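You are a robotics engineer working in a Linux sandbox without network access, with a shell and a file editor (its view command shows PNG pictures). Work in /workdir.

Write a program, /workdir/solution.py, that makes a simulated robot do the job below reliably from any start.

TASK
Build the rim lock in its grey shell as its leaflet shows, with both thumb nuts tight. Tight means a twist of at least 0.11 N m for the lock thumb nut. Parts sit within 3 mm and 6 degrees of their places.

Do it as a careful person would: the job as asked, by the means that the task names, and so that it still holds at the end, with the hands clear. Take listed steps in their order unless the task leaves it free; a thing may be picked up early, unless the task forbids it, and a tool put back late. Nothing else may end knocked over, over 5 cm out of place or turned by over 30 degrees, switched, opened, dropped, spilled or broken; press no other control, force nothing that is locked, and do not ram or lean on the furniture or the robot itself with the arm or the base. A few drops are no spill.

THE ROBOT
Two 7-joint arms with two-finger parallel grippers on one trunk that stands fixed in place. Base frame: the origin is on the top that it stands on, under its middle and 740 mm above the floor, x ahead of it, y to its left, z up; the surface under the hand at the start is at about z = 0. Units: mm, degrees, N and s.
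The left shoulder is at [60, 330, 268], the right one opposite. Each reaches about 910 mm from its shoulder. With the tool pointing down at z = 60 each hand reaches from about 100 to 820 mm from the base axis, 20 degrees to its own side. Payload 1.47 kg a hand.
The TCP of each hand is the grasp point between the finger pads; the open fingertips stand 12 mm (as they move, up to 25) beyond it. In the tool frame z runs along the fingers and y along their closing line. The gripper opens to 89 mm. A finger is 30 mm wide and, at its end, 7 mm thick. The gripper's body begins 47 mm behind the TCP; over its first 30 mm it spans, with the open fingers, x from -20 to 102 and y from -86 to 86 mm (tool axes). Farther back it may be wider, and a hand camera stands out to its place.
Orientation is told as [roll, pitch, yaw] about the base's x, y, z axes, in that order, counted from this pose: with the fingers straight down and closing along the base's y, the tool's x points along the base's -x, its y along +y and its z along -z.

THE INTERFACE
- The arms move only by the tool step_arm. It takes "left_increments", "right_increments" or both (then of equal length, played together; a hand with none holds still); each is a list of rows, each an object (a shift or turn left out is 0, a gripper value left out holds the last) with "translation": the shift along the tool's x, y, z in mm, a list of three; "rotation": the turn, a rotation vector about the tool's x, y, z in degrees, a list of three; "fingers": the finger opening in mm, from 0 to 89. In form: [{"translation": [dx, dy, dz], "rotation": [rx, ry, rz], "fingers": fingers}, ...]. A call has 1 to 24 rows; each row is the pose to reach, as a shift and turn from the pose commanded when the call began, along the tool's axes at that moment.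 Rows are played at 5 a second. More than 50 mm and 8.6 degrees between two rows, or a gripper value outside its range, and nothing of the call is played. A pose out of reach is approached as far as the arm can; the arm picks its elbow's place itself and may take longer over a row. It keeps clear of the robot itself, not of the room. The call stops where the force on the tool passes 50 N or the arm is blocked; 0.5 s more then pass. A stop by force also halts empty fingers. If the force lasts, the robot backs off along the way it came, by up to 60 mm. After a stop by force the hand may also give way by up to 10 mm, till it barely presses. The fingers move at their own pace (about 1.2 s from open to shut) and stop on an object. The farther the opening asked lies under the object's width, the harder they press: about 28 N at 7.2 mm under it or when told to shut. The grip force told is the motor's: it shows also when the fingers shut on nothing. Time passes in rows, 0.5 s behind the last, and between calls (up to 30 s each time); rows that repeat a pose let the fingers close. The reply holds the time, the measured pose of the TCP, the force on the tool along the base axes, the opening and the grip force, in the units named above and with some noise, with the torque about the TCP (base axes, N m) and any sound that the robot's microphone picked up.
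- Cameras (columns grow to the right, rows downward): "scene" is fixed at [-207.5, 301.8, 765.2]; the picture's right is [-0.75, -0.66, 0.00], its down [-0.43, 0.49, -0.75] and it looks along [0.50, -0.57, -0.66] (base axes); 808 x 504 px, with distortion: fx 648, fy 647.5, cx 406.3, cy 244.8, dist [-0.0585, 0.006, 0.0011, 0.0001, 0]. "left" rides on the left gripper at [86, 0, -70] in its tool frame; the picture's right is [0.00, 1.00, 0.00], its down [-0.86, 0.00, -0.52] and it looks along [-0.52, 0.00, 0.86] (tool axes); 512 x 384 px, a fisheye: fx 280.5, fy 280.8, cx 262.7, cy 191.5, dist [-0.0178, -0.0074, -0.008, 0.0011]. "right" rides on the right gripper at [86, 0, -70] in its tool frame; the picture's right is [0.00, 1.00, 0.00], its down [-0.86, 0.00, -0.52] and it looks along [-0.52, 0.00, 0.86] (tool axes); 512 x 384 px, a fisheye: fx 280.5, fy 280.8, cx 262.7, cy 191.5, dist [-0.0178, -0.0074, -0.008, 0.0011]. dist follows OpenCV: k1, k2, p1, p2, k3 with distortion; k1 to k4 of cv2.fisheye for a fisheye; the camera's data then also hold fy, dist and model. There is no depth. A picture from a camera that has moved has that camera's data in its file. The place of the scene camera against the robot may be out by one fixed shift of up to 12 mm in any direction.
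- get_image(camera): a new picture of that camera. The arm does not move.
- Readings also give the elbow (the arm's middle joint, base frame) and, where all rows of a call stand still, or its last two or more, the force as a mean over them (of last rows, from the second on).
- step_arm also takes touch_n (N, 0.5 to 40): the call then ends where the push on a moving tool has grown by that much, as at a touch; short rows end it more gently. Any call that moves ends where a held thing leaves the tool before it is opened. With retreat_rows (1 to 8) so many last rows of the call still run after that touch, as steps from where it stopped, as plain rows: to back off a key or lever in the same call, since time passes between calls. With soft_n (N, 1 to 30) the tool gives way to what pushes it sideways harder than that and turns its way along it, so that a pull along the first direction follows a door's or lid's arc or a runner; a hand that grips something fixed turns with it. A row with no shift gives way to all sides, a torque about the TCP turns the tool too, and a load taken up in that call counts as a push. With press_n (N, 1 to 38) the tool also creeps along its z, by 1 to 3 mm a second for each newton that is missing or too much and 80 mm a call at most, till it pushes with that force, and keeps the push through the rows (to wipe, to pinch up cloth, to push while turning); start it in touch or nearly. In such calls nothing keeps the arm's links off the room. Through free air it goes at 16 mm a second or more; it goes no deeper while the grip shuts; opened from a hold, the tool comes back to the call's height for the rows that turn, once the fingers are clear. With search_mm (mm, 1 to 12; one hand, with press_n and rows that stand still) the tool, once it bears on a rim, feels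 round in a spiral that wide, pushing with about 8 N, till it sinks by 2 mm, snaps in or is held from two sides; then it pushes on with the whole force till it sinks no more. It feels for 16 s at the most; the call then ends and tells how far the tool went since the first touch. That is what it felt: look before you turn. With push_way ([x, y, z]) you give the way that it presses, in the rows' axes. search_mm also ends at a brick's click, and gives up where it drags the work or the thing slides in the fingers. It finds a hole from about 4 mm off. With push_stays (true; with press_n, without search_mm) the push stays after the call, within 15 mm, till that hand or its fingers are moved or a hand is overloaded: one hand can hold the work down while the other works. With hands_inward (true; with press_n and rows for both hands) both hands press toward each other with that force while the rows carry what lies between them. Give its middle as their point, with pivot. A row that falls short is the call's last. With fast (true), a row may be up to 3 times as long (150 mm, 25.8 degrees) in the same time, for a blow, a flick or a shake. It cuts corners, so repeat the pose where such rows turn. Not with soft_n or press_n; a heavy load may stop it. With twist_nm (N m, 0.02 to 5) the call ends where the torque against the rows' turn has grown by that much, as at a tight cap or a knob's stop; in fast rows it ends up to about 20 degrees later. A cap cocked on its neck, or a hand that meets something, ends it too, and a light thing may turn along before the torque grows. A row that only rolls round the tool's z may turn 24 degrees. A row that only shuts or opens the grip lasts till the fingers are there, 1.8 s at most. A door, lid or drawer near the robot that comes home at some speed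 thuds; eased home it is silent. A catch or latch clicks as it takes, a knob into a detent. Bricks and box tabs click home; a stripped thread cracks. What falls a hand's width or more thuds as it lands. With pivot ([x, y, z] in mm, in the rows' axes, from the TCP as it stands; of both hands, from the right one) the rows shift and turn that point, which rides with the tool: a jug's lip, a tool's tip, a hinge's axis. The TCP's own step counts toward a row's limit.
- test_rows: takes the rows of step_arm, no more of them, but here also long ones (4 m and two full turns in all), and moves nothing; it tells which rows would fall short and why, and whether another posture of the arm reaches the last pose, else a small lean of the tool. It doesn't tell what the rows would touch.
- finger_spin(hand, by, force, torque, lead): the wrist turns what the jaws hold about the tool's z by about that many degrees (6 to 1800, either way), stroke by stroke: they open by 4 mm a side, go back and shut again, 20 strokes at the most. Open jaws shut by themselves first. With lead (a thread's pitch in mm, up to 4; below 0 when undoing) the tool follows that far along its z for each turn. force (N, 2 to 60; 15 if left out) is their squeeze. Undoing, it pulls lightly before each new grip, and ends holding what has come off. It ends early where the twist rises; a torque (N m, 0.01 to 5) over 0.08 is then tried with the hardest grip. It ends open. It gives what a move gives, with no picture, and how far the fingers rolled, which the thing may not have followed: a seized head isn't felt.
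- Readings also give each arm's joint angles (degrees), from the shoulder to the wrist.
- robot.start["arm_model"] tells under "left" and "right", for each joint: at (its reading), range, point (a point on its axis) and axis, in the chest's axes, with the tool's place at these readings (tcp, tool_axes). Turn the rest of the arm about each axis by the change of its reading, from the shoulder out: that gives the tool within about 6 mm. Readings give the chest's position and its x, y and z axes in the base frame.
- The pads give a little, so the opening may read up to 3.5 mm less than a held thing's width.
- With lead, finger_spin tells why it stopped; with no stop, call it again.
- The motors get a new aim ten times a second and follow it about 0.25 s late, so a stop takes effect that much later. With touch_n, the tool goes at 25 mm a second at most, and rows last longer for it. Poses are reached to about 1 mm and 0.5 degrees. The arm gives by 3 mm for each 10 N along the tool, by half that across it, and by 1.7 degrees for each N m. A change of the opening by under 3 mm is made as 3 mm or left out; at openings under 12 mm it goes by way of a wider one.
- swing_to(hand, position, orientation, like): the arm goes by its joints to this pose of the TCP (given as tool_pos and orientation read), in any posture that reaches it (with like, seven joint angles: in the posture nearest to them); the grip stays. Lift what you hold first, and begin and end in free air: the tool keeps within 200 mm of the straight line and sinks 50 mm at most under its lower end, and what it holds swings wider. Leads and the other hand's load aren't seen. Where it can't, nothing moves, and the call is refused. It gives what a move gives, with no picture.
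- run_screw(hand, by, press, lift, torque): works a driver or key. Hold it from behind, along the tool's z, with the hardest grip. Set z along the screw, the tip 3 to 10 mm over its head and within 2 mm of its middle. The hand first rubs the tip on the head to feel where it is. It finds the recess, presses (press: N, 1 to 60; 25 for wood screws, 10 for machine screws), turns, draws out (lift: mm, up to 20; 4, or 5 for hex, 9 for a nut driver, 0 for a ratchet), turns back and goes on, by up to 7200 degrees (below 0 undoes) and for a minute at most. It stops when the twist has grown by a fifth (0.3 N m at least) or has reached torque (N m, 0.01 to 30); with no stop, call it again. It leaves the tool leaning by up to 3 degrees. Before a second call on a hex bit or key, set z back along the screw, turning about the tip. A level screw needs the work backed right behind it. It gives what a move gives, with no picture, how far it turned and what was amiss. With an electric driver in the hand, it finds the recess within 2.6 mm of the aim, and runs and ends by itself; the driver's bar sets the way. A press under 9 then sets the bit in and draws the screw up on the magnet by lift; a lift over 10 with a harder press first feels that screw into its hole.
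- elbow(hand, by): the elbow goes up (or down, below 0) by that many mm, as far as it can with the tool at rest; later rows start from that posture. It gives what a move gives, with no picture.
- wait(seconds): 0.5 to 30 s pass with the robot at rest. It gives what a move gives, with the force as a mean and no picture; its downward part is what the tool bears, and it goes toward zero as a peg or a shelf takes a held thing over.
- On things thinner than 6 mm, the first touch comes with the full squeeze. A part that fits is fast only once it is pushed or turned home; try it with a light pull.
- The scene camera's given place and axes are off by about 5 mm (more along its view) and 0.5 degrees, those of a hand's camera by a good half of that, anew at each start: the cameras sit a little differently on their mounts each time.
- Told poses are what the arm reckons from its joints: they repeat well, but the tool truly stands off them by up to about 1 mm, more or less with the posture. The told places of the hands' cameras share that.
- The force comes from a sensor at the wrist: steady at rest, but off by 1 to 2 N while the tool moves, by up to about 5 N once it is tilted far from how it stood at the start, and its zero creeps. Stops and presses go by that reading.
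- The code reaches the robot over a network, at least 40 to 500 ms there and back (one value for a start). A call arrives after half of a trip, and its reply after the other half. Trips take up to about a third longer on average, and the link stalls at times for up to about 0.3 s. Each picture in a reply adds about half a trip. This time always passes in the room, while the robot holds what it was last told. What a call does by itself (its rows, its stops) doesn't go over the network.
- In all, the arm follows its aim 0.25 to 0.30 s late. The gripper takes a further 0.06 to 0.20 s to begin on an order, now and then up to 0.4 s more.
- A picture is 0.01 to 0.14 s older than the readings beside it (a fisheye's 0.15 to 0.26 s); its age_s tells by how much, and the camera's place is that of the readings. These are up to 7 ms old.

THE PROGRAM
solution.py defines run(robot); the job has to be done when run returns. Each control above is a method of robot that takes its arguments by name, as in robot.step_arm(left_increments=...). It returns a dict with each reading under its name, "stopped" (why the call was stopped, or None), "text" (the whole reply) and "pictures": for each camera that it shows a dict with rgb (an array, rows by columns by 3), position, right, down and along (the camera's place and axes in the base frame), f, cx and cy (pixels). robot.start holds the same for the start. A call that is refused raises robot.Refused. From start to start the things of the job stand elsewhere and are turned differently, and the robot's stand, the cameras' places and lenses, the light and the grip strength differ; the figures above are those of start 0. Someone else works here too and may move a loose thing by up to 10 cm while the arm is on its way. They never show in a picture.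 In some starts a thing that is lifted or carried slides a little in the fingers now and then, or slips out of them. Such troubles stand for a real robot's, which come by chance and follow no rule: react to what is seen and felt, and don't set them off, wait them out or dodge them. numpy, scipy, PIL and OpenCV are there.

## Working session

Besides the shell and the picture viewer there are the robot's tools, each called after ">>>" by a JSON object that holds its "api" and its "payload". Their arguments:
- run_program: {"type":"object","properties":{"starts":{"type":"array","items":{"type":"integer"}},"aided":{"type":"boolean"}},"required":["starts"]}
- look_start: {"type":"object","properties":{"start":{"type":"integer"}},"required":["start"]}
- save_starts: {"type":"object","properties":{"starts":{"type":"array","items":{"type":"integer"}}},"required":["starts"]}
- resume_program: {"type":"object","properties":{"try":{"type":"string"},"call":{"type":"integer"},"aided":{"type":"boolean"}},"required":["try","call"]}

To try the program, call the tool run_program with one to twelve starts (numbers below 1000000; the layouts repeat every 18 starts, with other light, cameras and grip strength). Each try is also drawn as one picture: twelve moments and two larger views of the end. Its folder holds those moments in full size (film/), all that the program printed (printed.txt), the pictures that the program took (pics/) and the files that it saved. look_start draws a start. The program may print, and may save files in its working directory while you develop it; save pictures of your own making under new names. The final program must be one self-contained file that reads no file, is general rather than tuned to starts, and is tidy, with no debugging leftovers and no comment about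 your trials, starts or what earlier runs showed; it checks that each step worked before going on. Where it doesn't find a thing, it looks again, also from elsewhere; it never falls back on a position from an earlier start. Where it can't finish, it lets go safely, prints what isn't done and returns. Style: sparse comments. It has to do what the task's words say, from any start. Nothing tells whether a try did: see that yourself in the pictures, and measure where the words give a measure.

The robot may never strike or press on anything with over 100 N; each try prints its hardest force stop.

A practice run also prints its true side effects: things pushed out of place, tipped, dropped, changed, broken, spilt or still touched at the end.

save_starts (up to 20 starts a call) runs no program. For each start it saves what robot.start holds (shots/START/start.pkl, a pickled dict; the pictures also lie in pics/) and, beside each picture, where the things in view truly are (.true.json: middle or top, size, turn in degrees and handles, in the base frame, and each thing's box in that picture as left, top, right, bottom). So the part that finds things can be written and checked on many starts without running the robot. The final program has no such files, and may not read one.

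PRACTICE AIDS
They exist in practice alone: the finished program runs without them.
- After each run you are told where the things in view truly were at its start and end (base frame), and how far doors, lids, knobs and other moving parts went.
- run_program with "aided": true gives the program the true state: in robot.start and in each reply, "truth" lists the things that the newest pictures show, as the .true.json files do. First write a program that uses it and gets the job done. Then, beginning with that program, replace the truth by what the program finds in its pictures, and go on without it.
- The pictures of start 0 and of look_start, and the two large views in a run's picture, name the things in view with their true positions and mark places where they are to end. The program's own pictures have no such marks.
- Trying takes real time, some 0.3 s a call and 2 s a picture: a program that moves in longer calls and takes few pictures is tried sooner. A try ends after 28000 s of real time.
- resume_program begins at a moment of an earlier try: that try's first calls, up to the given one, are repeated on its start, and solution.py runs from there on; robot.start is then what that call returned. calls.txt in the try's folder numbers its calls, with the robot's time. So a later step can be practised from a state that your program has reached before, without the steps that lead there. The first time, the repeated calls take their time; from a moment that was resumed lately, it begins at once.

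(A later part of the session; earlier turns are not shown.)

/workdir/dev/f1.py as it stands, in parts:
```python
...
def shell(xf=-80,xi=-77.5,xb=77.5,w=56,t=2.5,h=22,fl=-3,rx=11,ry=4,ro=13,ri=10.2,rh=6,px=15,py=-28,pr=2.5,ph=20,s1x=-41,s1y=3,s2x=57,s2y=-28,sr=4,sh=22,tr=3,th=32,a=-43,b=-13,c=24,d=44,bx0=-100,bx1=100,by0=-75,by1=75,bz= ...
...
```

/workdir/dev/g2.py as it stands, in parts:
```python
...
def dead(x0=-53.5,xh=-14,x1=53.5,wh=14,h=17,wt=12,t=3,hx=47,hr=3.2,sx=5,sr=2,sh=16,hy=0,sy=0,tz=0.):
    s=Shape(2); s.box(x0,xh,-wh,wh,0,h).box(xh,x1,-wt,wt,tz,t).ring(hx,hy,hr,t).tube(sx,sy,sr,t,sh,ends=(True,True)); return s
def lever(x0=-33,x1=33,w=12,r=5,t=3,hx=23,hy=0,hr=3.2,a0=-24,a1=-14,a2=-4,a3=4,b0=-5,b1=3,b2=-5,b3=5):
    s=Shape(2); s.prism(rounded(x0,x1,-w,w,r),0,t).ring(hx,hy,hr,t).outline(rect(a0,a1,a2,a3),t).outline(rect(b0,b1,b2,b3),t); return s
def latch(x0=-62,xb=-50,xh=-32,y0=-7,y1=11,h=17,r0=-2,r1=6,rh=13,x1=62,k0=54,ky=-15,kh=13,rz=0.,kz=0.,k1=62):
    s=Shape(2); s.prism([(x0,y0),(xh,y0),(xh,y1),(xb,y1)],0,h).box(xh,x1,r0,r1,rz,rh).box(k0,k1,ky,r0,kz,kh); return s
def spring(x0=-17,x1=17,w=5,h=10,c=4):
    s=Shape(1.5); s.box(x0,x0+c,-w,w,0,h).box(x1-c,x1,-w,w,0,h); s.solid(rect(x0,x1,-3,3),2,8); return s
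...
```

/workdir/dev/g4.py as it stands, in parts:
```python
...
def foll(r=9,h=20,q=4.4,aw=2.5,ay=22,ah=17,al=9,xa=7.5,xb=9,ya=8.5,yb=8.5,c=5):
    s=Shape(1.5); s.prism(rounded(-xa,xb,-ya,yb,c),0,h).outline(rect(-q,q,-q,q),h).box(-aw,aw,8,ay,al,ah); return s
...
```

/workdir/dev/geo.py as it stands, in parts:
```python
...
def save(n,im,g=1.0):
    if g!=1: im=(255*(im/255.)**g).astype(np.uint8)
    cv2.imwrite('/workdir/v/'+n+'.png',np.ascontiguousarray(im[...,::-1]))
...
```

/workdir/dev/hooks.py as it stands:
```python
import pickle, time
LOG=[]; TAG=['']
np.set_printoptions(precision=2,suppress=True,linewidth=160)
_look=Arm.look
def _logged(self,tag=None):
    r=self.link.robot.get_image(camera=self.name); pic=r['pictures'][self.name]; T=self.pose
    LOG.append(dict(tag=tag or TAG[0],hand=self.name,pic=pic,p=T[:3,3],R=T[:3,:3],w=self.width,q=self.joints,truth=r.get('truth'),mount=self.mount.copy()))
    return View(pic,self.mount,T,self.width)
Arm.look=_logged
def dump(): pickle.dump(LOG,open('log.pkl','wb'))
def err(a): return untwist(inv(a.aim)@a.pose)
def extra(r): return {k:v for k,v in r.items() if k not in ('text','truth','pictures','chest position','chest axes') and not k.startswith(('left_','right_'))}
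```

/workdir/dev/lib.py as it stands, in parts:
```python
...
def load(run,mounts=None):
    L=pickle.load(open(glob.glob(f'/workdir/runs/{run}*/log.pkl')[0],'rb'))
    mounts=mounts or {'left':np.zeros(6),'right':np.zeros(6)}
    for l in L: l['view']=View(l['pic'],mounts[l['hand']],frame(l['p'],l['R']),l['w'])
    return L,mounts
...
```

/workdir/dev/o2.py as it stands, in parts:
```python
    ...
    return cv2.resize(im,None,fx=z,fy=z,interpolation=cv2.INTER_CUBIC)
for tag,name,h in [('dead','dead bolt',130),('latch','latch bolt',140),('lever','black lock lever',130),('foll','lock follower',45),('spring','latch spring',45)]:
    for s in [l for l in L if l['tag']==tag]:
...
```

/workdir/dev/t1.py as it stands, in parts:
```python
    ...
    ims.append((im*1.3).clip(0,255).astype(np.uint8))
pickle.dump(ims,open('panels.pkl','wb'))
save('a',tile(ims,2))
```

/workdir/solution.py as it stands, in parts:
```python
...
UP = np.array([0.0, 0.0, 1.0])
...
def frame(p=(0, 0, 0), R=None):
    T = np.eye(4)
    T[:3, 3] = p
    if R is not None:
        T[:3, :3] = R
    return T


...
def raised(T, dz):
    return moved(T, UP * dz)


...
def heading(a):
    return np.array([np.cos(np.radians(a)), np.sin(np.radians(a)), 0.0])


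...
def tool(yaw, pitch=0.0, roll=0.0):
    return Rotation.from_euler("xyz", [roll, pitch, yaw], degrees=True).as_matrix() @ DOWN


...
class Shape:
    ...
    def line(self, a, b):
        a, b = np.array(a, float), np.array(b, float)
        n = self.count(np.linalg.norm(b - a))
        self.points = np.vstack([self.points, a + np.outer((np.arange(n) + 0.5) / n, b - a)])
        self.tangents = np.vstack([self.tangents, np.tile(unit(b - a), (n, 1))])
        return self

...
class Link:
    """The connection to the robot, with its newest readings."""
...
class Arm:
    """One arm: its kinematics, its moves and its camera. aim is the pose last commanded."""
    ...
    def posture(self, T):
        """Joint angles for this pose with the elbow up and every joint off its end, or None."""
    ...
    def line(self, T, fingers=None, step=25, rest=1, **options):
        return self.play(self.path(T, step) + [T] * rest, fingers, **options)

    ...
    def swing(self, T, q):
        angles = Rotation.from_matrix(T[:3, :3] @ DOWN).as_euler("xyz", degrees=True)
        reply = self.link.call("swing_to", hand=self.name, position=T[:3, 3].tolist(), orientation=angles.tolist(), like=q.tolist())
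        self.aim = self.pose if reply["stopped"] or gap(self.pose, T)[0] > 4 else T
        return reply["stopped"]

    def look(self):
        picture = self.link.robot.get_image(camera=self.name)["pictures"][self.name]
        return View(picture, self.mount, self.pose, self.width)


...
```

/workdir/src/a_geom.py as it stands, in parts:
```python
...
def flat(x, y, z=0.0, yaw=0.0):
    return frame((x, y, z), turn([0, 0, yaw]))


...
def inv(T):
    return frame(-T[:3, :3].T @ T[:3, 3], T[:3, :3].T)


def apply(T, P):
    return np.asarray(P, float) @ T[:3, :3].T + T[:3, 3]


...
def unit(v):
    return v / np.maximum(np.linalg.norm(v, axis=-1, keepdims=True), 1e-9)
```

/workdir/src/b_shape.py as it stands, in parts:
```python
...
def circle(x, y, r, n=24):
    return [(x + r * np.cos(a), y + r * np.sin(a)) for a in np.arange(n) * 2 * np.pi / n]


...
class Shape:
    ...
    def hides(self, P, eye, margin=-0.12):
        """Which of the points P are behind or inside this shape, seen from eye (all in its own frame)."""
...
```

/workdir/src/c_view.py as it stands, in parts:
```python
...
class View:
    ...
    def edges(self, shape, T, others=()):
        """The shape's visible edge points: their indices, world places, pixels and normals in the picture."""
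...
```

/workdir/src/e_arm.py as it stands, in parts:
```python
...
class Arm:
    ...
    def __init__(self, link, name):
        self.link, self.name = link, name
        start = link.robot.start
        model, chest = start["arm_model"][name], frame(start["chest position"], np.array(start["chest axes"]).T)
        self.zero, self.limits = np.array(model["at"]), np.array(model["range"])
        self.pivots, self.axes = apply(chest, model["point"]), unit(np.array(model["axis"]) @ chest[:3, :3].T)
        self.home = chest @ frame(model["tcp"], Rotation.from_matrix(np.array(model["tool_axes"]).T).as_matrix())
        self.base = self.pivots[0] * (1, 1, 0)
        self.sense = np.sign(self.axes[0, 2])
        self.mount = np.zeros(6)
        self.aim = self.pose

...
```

View /workdir/v/a.png

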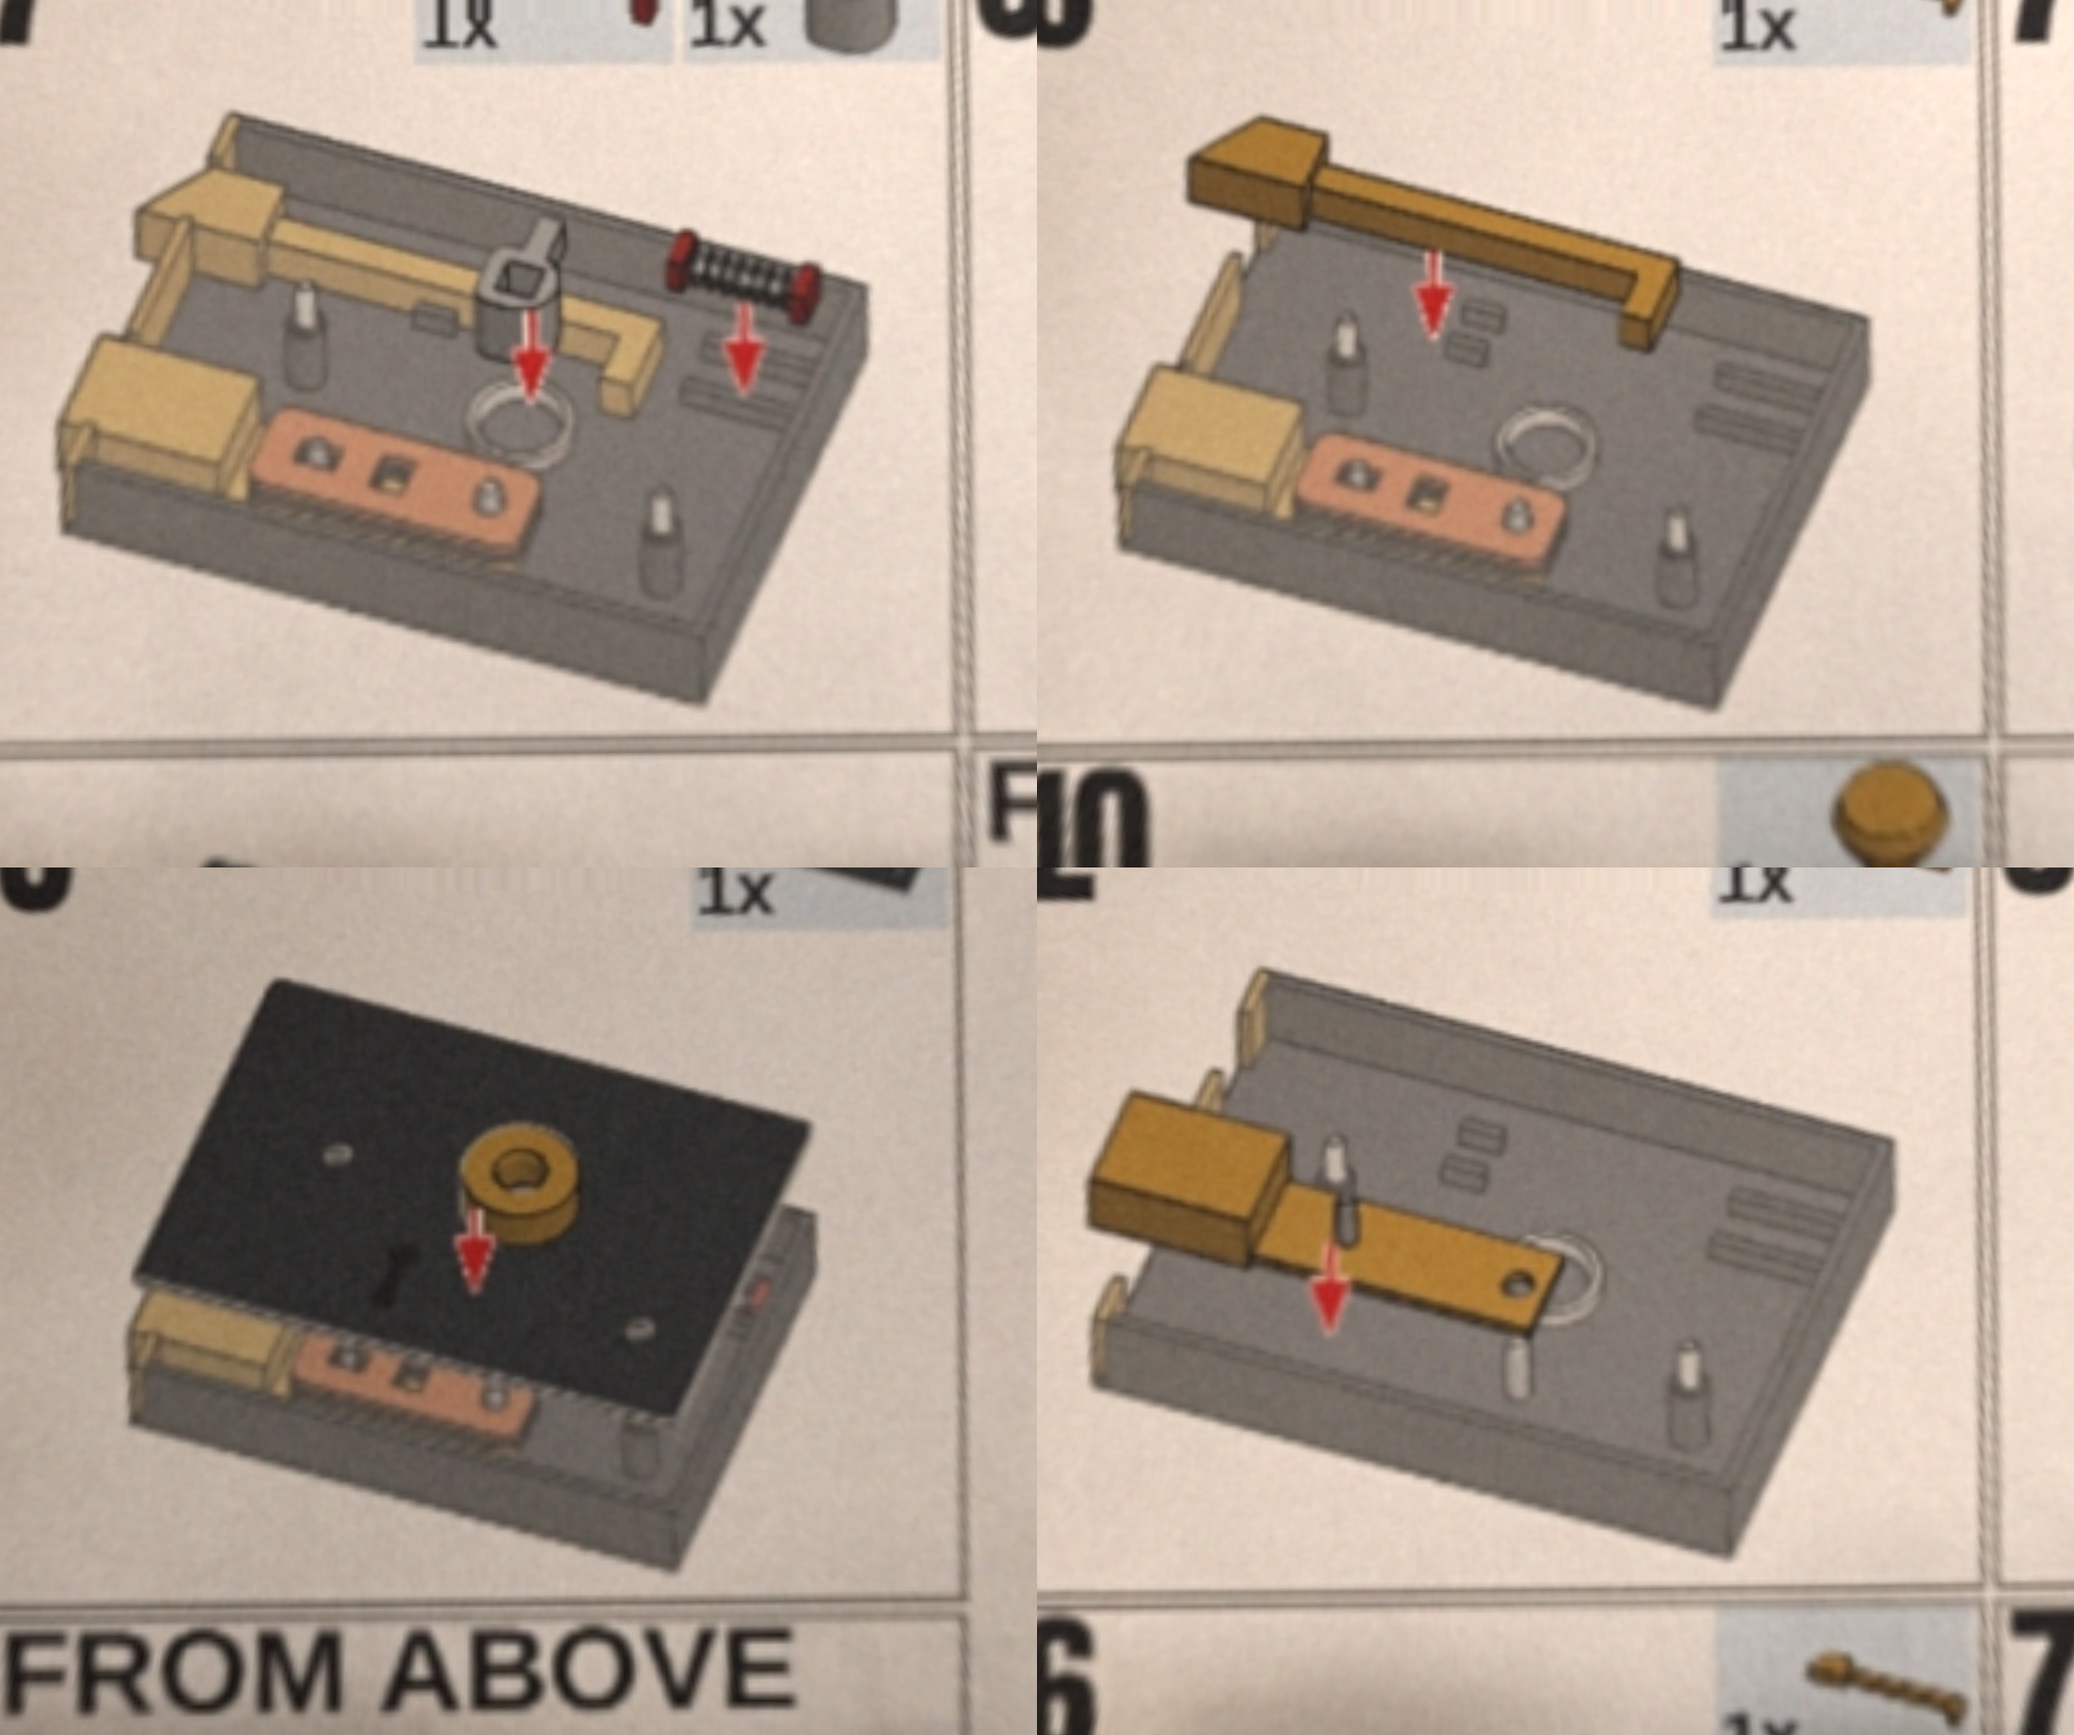

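```bash
cd /workdir/dev && cat > t2.py <<'E'
from g4 import *
from f1 import shell
from scipy.optimize import minimize
prm=dict(xf=-78,xi=-75,xb=78,w=56,t=3,h=22,rx=12,ry=4,ro=12.7,ri=10,rh=7,px=16,py=-28,pr=2.3,s1x=-40,s2x=58,sr=4.4,tr=2.9,c=23.2,d=42.8,g0=-22,g1=-12,gy=33,gw=4.6,gt=2.8,gh=8,c0=45,cw=5.7,bx0=-78,bx1=78,by0=-56,by1=56)
im=pickle.load(open('panels.pkl','rb'))[0]
pts=[((-78,56,22),(233,113)),((78,56,22),(869,287)),((78,-56,22),(706,634)),((78,-56,-3),(704,708)),((-78,-56,-3),(64,531)),((12,4,7),(521,420)),((-40,3,0),(308,376)),((58,-28,0),(664,585))]
P=np.array([p+(1,) for p,_ in pts],float); uv=np.array([q for _,q in pts],float)
A=np.linalg.lstsq(P,uv,rcond=None)[0]; print(A,P@A-uv)
g=cv2.GaussianBlur(im.astype(np.float32).mean(2),(0,0),1.5); dark=(cv2.GaussianBlur(g,(0,0),5)-g)/ (cv2.GaussianBlur(g,(0,0),5)+20)
eye=np.cross(A[:3,0],A[:3,1]); eye=unit(eye)*np.sign(eye[2])*1e5
def vis(s,T,oth=()):
    Q=apply(T,s.edges(apply(inv(T),eye))[0]); k=np.ones(len(Q),bool)
    for ss,TT in [(s,T),*oth]: k&=~ss.hides(apply(inv(TT),Q),apply(inv(TT),eye))
    return Q[k]
def sc(Q,A): uv=Q@A[:3]+A[3]; return -ndimage.map_coordinates(dark,uv.T[::-1],order=1).mean()
S=shell(**prm); Q=vis(S,np.eye(4)); Q=Q[Q[:,2]>-3.5]
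sca=np.array([[.01],[.01],[.05],[1]])
r=minimize(lambda d:sc(Q,A+d.reshape(4,2)*sca),np.zeros(8),method='Powell'); A=A+r.x.reshape(4,2)*sca; print(A,r.fun)
La=latch(x0=-62.5,xb=-50.5,xh=-32.5,y0=-9,y1=9,h=16.5,r0=-4,r1=4,rh=12,k0=54.5,ky=-17,kh=12)
out=cv2.resize(im,None,fx=2,fy=2,interpolation=cv2.INTER_CUBIC)
def dr(Q,c):
    for u,v in (Q@A[:3]+A[3])*2+0.5: cv2.circle(out,(int(u),int(v)),2,c,-1)
dr(Q,(0,255,255))
for s,x0,f in ((La,[-26.5,0],lambda p:flat(p[0],33,p[1])),(spring(),[55,22],lambda p:flat(p[0],33,p[1])),(foll(al=12,xa=9,ya=9,yb=9,c=8),[0,25],lambda p:flat(12,4,p[1],p[0])),(dead(x1=54,h=16.5),[-31,0],lambda p:flat(p[0],-28,p[1])),(lever(),[-7,9],lambda p:flat(p[0],-28,p[1]))):
    best=min(((sc(vis(s,f([x0[0]+a,x0[1]+b]),[(S,np.eye(4))]),A),x0[0]+a,x0[1]+b) for a in np.arange(-6,6,.5) for b in np.arange(-5,6,.5)))
    print(best); dr(vis(s,f(best[1:]),[(S,np.eye(4))]),(255,0,255))
save('a',out[150:1500,50:1800])
E
python t2.py
```

```text
[[  4.09   1.12]
 [  1.47  -3.11]
 [  0.1   -2.78]
 [466.7  434.9 ]] [[-1.2  -1.19]
 [ 1.04  0.09]
 [-0.18  1.69]
 [-0.57 -2.81]
 [ 1.19 -1.1 ]
 [ 1.33 -3.52]
 [-0.55  4.62]
 [-1.06  2.22]]
[[  4.1    1.12]
 [  1.47  -3.14]
 [  0.05  -2.57]
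 [465.24 433.69]] -0.05517336
(np.float32(-0.054594774), np.float64(-26.5), np.float64(2.0))
(np.float32(-0.023271551), np.float64(54.0), np.float64(25.5))
(np.float32(-0.033106852), np.float64(-2.5), np.float64(22.0))
(np.float32(-0.038064644), np.float64(-30.5), np.float64(2.0))
(np.float32(-0.04507874), np.float64(-6.5), np.float64(11.0))
```

View /workdir/v/a.png

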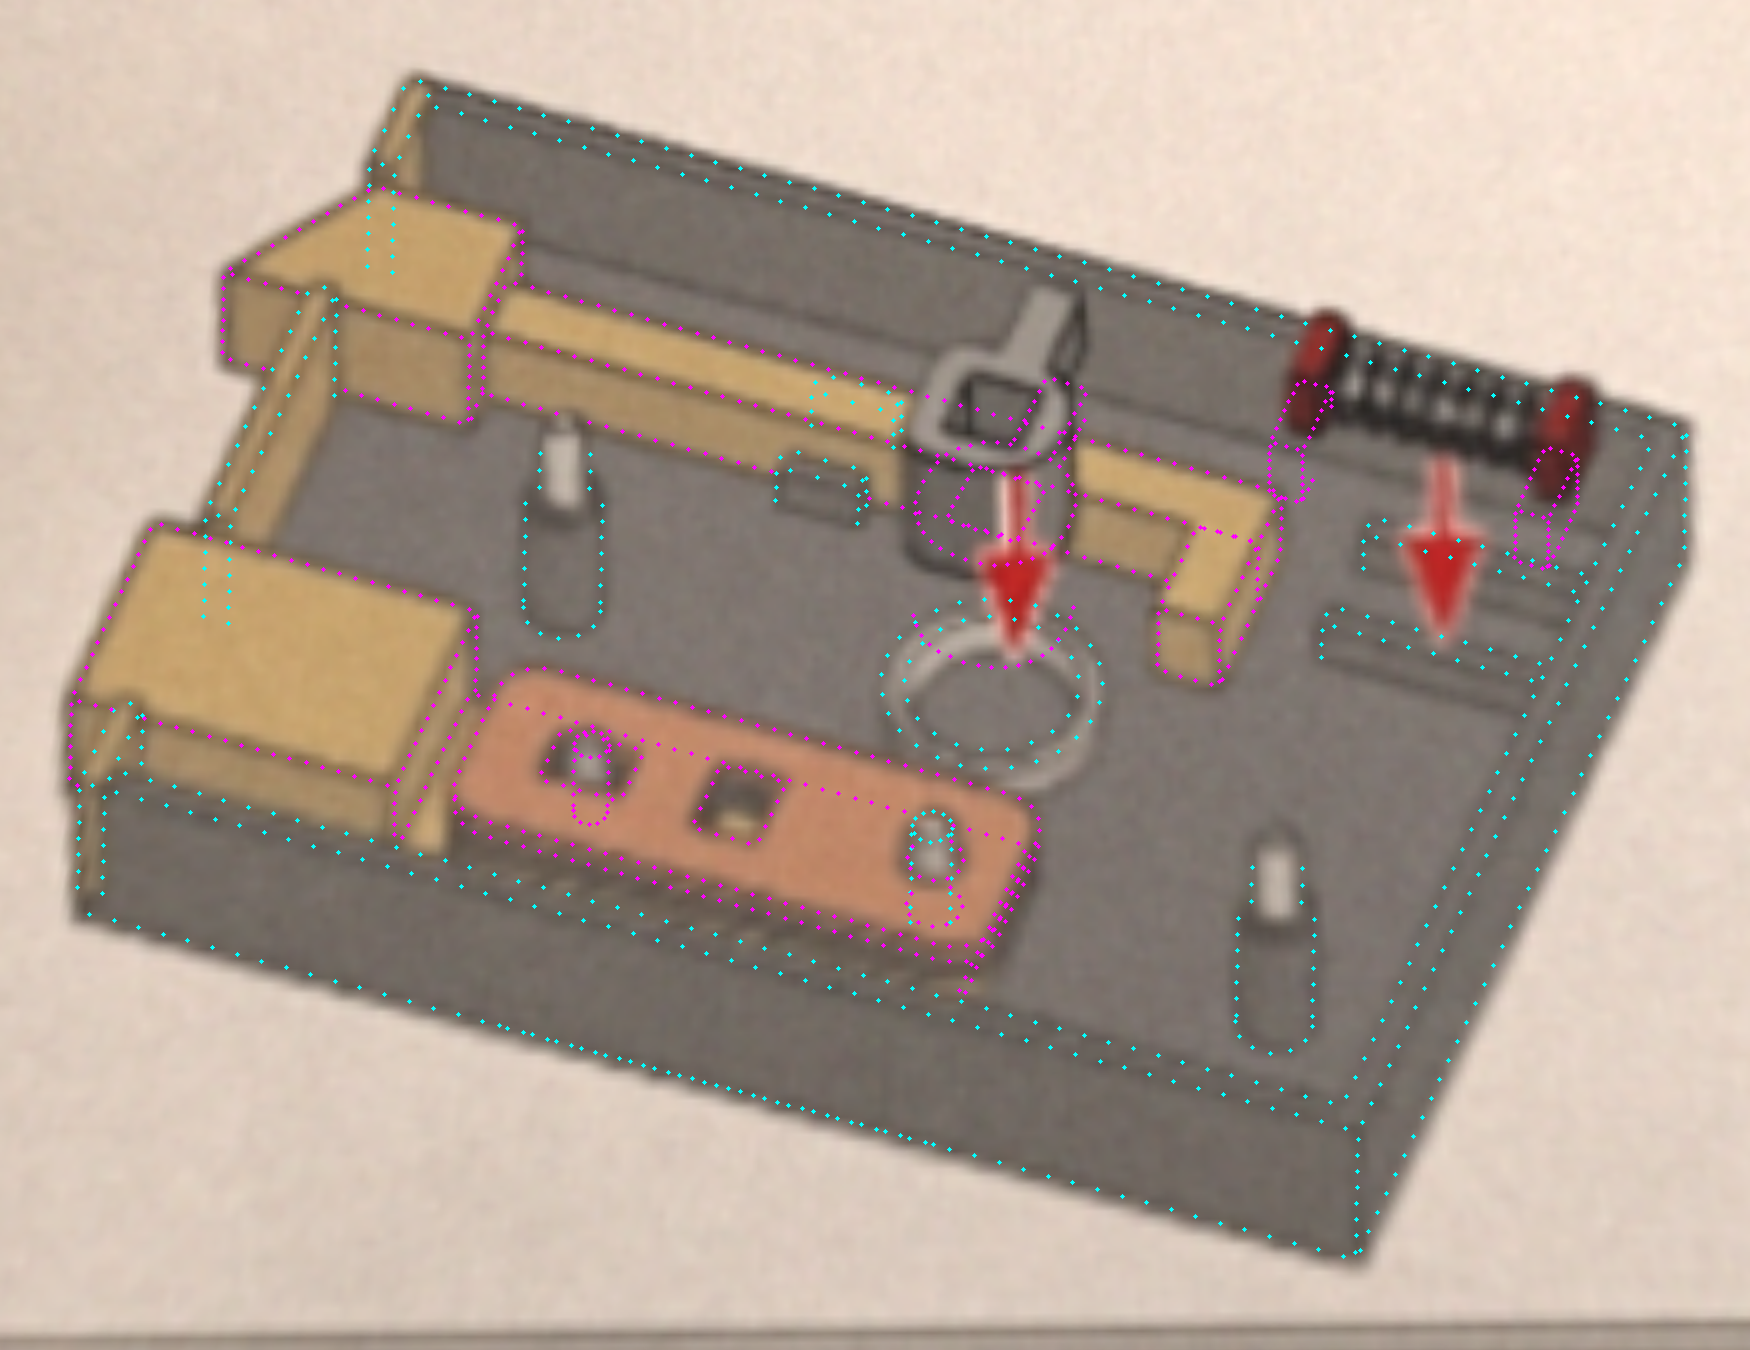

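```bash
cd /workdir
cd dev && cat > t1.py <<'E'
from lib import *
LAY={}
for n in range(18):
    th={}
    for s in [m for m in list(range(20))+[23,26,36,900005] if m%18==n]:
      for f in glob.glob(f'/workdir/shots/{s}/pics/*.true.json'):
        for t in json.load(open(f))['things']: th[(t['name'],tuple(t['centre']))]=t
    LAY[n]=list(th.values())
    short=lambda s:s.replace('lock ','').replace(' lever','').replace('latch spring','spring').replace(' bolt','').replace('thumb ','').replace('door ','').replace('rim ','')
    st=pickle.load(open(f'/workdir/shots/{n}/start.pkl','rb'))
    print(n,'|',' '.join(f"{short(t['name'])}({t['centre'][0]:.0f},{t['centre'][1]:.0f},{t['centre'][2]:.0f};{t['yaw']:.0f}{'/t%d'%t['tilt'] if t['tilt'] else ''})" for t in LAY[n] if 'dimmer' not in t['name']),'L',np.round(st['left_tool_pos']),'R',np.round(st['right_tool_pos']))
pickle.dump(LAY,open('layouts.pkl','wb'))
print(st['arm_model']['right'])
E
python t1.py
```

```text
0 | dead(433,-25,9;108) brass(311,-31,18;-94) black(267,-28,18;-93) copper(215,-30,18;-90) latch(383,102,9;-177) follower(146,-34,10;1) spring(240,-199,5;-176) cover(264,-562,15;2/t7) knob(178,-286,38;-8) nut(235,-358,7;-152) nut(242,-303,7;-34) leaflet(616,-192,133;-90) brass cover plate(390,315,20;-90) L [504.  -6. 279.] R [ 428. -402.  333.]
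1 | dead(376,106,9;60) brass(325,-30,18;-90) black(269,-21,18;-92) copper(214,-24,18;-81) latch(417,-108,9;-167) follower(149,-65,10;146) spring(216,-216,5;-97) cover(377,-500,20;-79) knob(197,-139,38;-85) nut(119,-217,7;-146) nut(458,-293,7;-113) leaflet(609,-335,133;-86) brass cover plate(390,315,20;-90) black(269,-20,18;-92) leaflet(609,-334,133;-86) L [462.  31. 342.] R [ 345. -308.  349.]
2 | dead(463,-216,9;107) brass(322,-33,18;-88) black(266,-28,18;-90) copper(215,-30,18;-90) latch(211,122,9;147) follower(252,-354,10;-141) spring(218,-297,5;170) cover(247,-556,16;-5/t8) knob(460,-396,38;126) nut(397,-615,7;-155) nut(138,-232,7;47) leaflet(626,-241,133;-90) L [319. -30. 366.] R [ 368. -466.  318.]
3 | dead(264,81,9;-143) brass(316,-29,18;-98) black(260,-35,18;-83) copper(215,-30,18;-90) latch(123,-188,9;-1) follower(466,-162,10;49) spring(189,-586,5;72) cover(382,-521,19;-29/t7) knob(460,-385,38;-147) nut(227,-344,7;120) nut(225,-258,7;22) leaflet(619,-250,133;-90) L [389. -43. 320.] R [ 347. -479.  376.]
4 | dead(381,56,9;-177) brass(315,-27,18;-93) black(265,-32,18;-84) copper(216,-27,18;-83) latch(425,-47,9;58) follower(439,-398,10;119) spring(298,-414,5;165) cover(389,-539,17;12/t7) knob(163,-206,38;-74) nut(244,-162,7;-25) nut(211,-288,7;52) leaflet(613,-294,133;-90) brass cover plate(390,315,20;-90) L [462. -18. 280.] R [ 381. -534.  350.]
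5 | dead(371,168,9;15) brass(120,31,18;2) black(132,-37,18;10) copper(130,-85,18;0) latch(66,132,9;-30) follower(187,165,10;61) spring(577,-140,5;-166) cover(670,76,15;56/t5) knob(355,-182,38;29) nut(509,42,7;-141) nut(459,-65,7;122) leaflet(363,320,133;2) L [431. 168. 283.] R [ 434. -330.  282.]
6 | dead(82,-156,9;68) brass(327,-130,18;-83) black(273,-127,18;-93) copper(215,-130,18;-90) latch(388,-12,9;176) follower(210,-205,10;-109) spring(452,-322,5;83) cover(359,-634,18;38/t6) knob(231,-351,38;84) nut(224,-408,7;-86) nut(241,-461,7;-9) leaflet(602,-324,133;-85) brass cover plate(390,215,20;-90) L [454. -88. 297.] R [  68. -730.  311.]
7 | dead(340,-95,9;116) brass(272,-128,18;-83) black(225,-128,18;-92) copper(177,-128,18;-84) latch(413,-243,9;102) follower(145,-413,10;16) spring(56,-93,5;-28) cover(369,-673,15;-76/t5) knob(397,-448,38;153) nut(192,-239,7;-70) nut(436,-374,7;14) leaflet(565,-342,133;-89) brass cover plate(340,215,20;-90) L [462. -28. 320.] R [ 370. -450.  312.]
8 | dead(268,77,9;158) brass(318,-30,18;-85) black(272,-37,18;-88) copper(222,-37,18;-75) latch(509,117,9;5) follower(105,-408,10;-179) spring(137,-244,5;-172) cover(429,-541,16;-3/t8) knob(250,-383,38;104) nut(467,-185,7;57) nut(317,-437,7;84) leaflet(610,-232,133;-85) L [390. -42. 312.] R [ 379. -428.  310.]
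9 | dead(428,-48,9;29) brass(318,-222,18;-79) black(259,-222,18;-84) copper(211,-239,18;-85) latch(236,-108,9;76) follower(175,-475,10;-33) spring(138,-545,5;-167) cover(400,-675,20;-90) knob(56,-602,38;-135) nut(481,-725,7;-95) nut(216,-530,7;-76) brass cover plate(390,115,20;-90) L [462. -16. 364.] R [  68. -730.  342.]
10 | dead(195,-155,9;15) brass(323,-25,18;-87) black(260,-23,18;-93) copper(215,-30,18;-90) latch(489,67,9;164) follower(234,-277,10;144) spring(352,-395,5;111) cover(404,-499,20;-175) knob(219,-337,38;177) nut(159,-390,7;-61) nut(114,-233,7;-39) L [316. -56. 370.] R [ 348. -538.  328.]
11 | dead(189,-214,9;156) brass(328,-24,18;-91) black(261,-30,18;-94) copper(215,-30,18;-90) latch(342,102,9;135) follower(144,-424,10;87) spring(142,-102,5;19) cover(389,-416,17;1/t9) knob(360,-583,38;120) nut(175,-323,7;-51) nut(308,-516,7;122) leaflet(604,-202,133;-85) L [454. -92. 294.] R [  68. -730.  319.]
12 | dead(267,97,9;-151) brass(325,-30,18;-90) black(271,-23,18;-84) copper(215,-30,18;-90) latch(394,-23,9;75) follower(150,-94,10;-138) cover(394,-571,16;128/t5) knob(187,-641,38;-62) nut(122,-233,7;97) nut(199,-282,7;-25) leaflet(619,-250,133;-90) brass cover plate(390,315,20;-90) L [513. -22. 269.] R [ 374. -520.  295.]
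13 | dead(497,11,9;6) brass(322,-134,18;-83) black(261,-133,18;-95) copper(208,-133,18;-88) latch(443,-142,9;-136) follower(226,-342,10;103) spring(306,-544,5;40) cover(415,-671,8;3) knob(191,-241,38;131) nut(112,-446,7;149) nut(477,-518,7;-63) leaflet(614,-339,133;-91) brass cover plate(390,215,20;-90) L [384. -78. 300.] R [  68. -730.  327.]
14 | dead(392,-113,9;-76) brass(334,-120,18;-90) black(278,-135,18;-97) copper(223,-129,18;-75) latch(639,-129,9;75) follower(463,-175,10;-142) spring(231,-321,5;89) cover(128,-548,8;-85) knob(189,-411,38;-44) nut(322,-486,7;4) nut(217,-313,9;70/t23) brass cover plate(390,215,20;-90) L [392.  -9. 373.] R [  68. -730.  300.]
15 | dead(451,-81,9;38) brass(322,-128,18;-90) black(269,-127,18;-84) copper(212,-138,18;-85) latch(422,-204,9;-171) follower(472,-399,10;-22) spring(98,-152,5;-44) cover(425,-535,20;-70/t7) knob(155,-486,38;80) nut(244,-478,7;-157) nut(232,-342,7;122) brass cover plate(390,215,20;-90) leaflet(619,-350,133;-90) L [462. -31. 299.] R [ 186. -710.  319.]
16 | dead(397,-115,9;22) brass(324,-23,18;-80) black(256,-21,18;-91) copper(216,-25,18;-89) latch(542,29,9;-19) follower(205,-197,10;-145) spring(386,-9,5;-116) cover(453,-545,16;-10/t7) knob(311,-509,38;7) nut(366,-393,7;100) nut(164,-468,7;-81) leaflet(608,-236,133;-86) L [386. -69. 347.] R [ 400. -425.  367.]
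17 | dead(82,-164,9;111) brass(333,-40,18;-89) black(279,-33,18;-97) copper(232,-39,18;-88) latch(431,-79,9;90) follower(436,112,10;-131) spring(204,-253,5;-63) cover(395,-563,15;-161/t5) knob(190,-143,38;-24) nut(164,-350,7;-89) nut(466,-399,7;87) leaflet(612,-255,133;-89) L [317. -47. 377.] R [ 348. -470.  356.]
{'at': [-53.71, -32.72, 19.81, 123.56, 10.36, 87.65, 142.73], 'range': [[-175.0, 175.0], [-116.0, 118.0], [-175.0, 175.0], [-3.0, 181.0], [-175.0, 175.0], [-95.0, 178.0], [-175.0, 175.0]], 'point': [[60.0, -330.0, 0.0], [60.0, -330.0, 0.0], [-33.7, -202.4, 246.6], [5.2, -225.3, 273.2], [288.6, -423.3, 335.2], [288.6, -423.3, 335.2], [348.8, -469.6, 238.2]], 'axis': [[0.0, 0.0, 1.0], [0.806, 0.5919, 0.0], [-0.3199, 0.4356, 0.8414], [0.5896, 0.7867, -0.1831], [0.7949, -0.6054, -0.0413], [0.6058, 0.7956, -0.0034], [-0.0023, -0.0026, -1.0]], 'slides': [False, False, False, False, False, False, False], 'tcp': [348.5, -469.9, 88.4], 'tool_axes': [[-1.0, 0.0003, 0.0023], [0.0002, 1.0, -0.0026], [-0.0023, -0.0026, -1.0]]}
```

```bash
cd /workdir && cat > dev/x3.py <<'E'
def run(robot):
    link=Link(robot); A=Arm(link,'right'); L=Arm(link,'left')
    def sw(a,T,tag=None):
        q=a.posture(T)
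        if q is None: print('no posture',T[:3,3]); return
        try: s=a.swing(T,q)
        except robot.Refused as e: print('refused',e); return
        if tag: a.look(tag)
    def polar(a,az,r,z,lean): return frame(a.base+heading(az)*r+UP*z,tool(az+180,lean))
    for a in (L,A): a.line(raised(a.aim,max(0,370-a.aim[2,3])),step=45,rest=0)
    sw(L,polar(L,45,330,420,0))
    for az in (-75,-30,15,60): sw(A,polar(A,az,250,320,12),'high')
    for az in (65,35,5,-25,-55): sw(A,polar(A,az,470,320,22),'high')
    print(link.readings['time_s'])
    dump()
E
cat src/*.py dev/hooks.py dev/x3.py > solution.py; cd dev; python -c "
from lib import *
print(tool(180,20))"
```

```text
[[ 0.94 -0.    0.34]
 [-0.   -1.   -0.  ]
 [ 0.34  0.   -0.94]]
```

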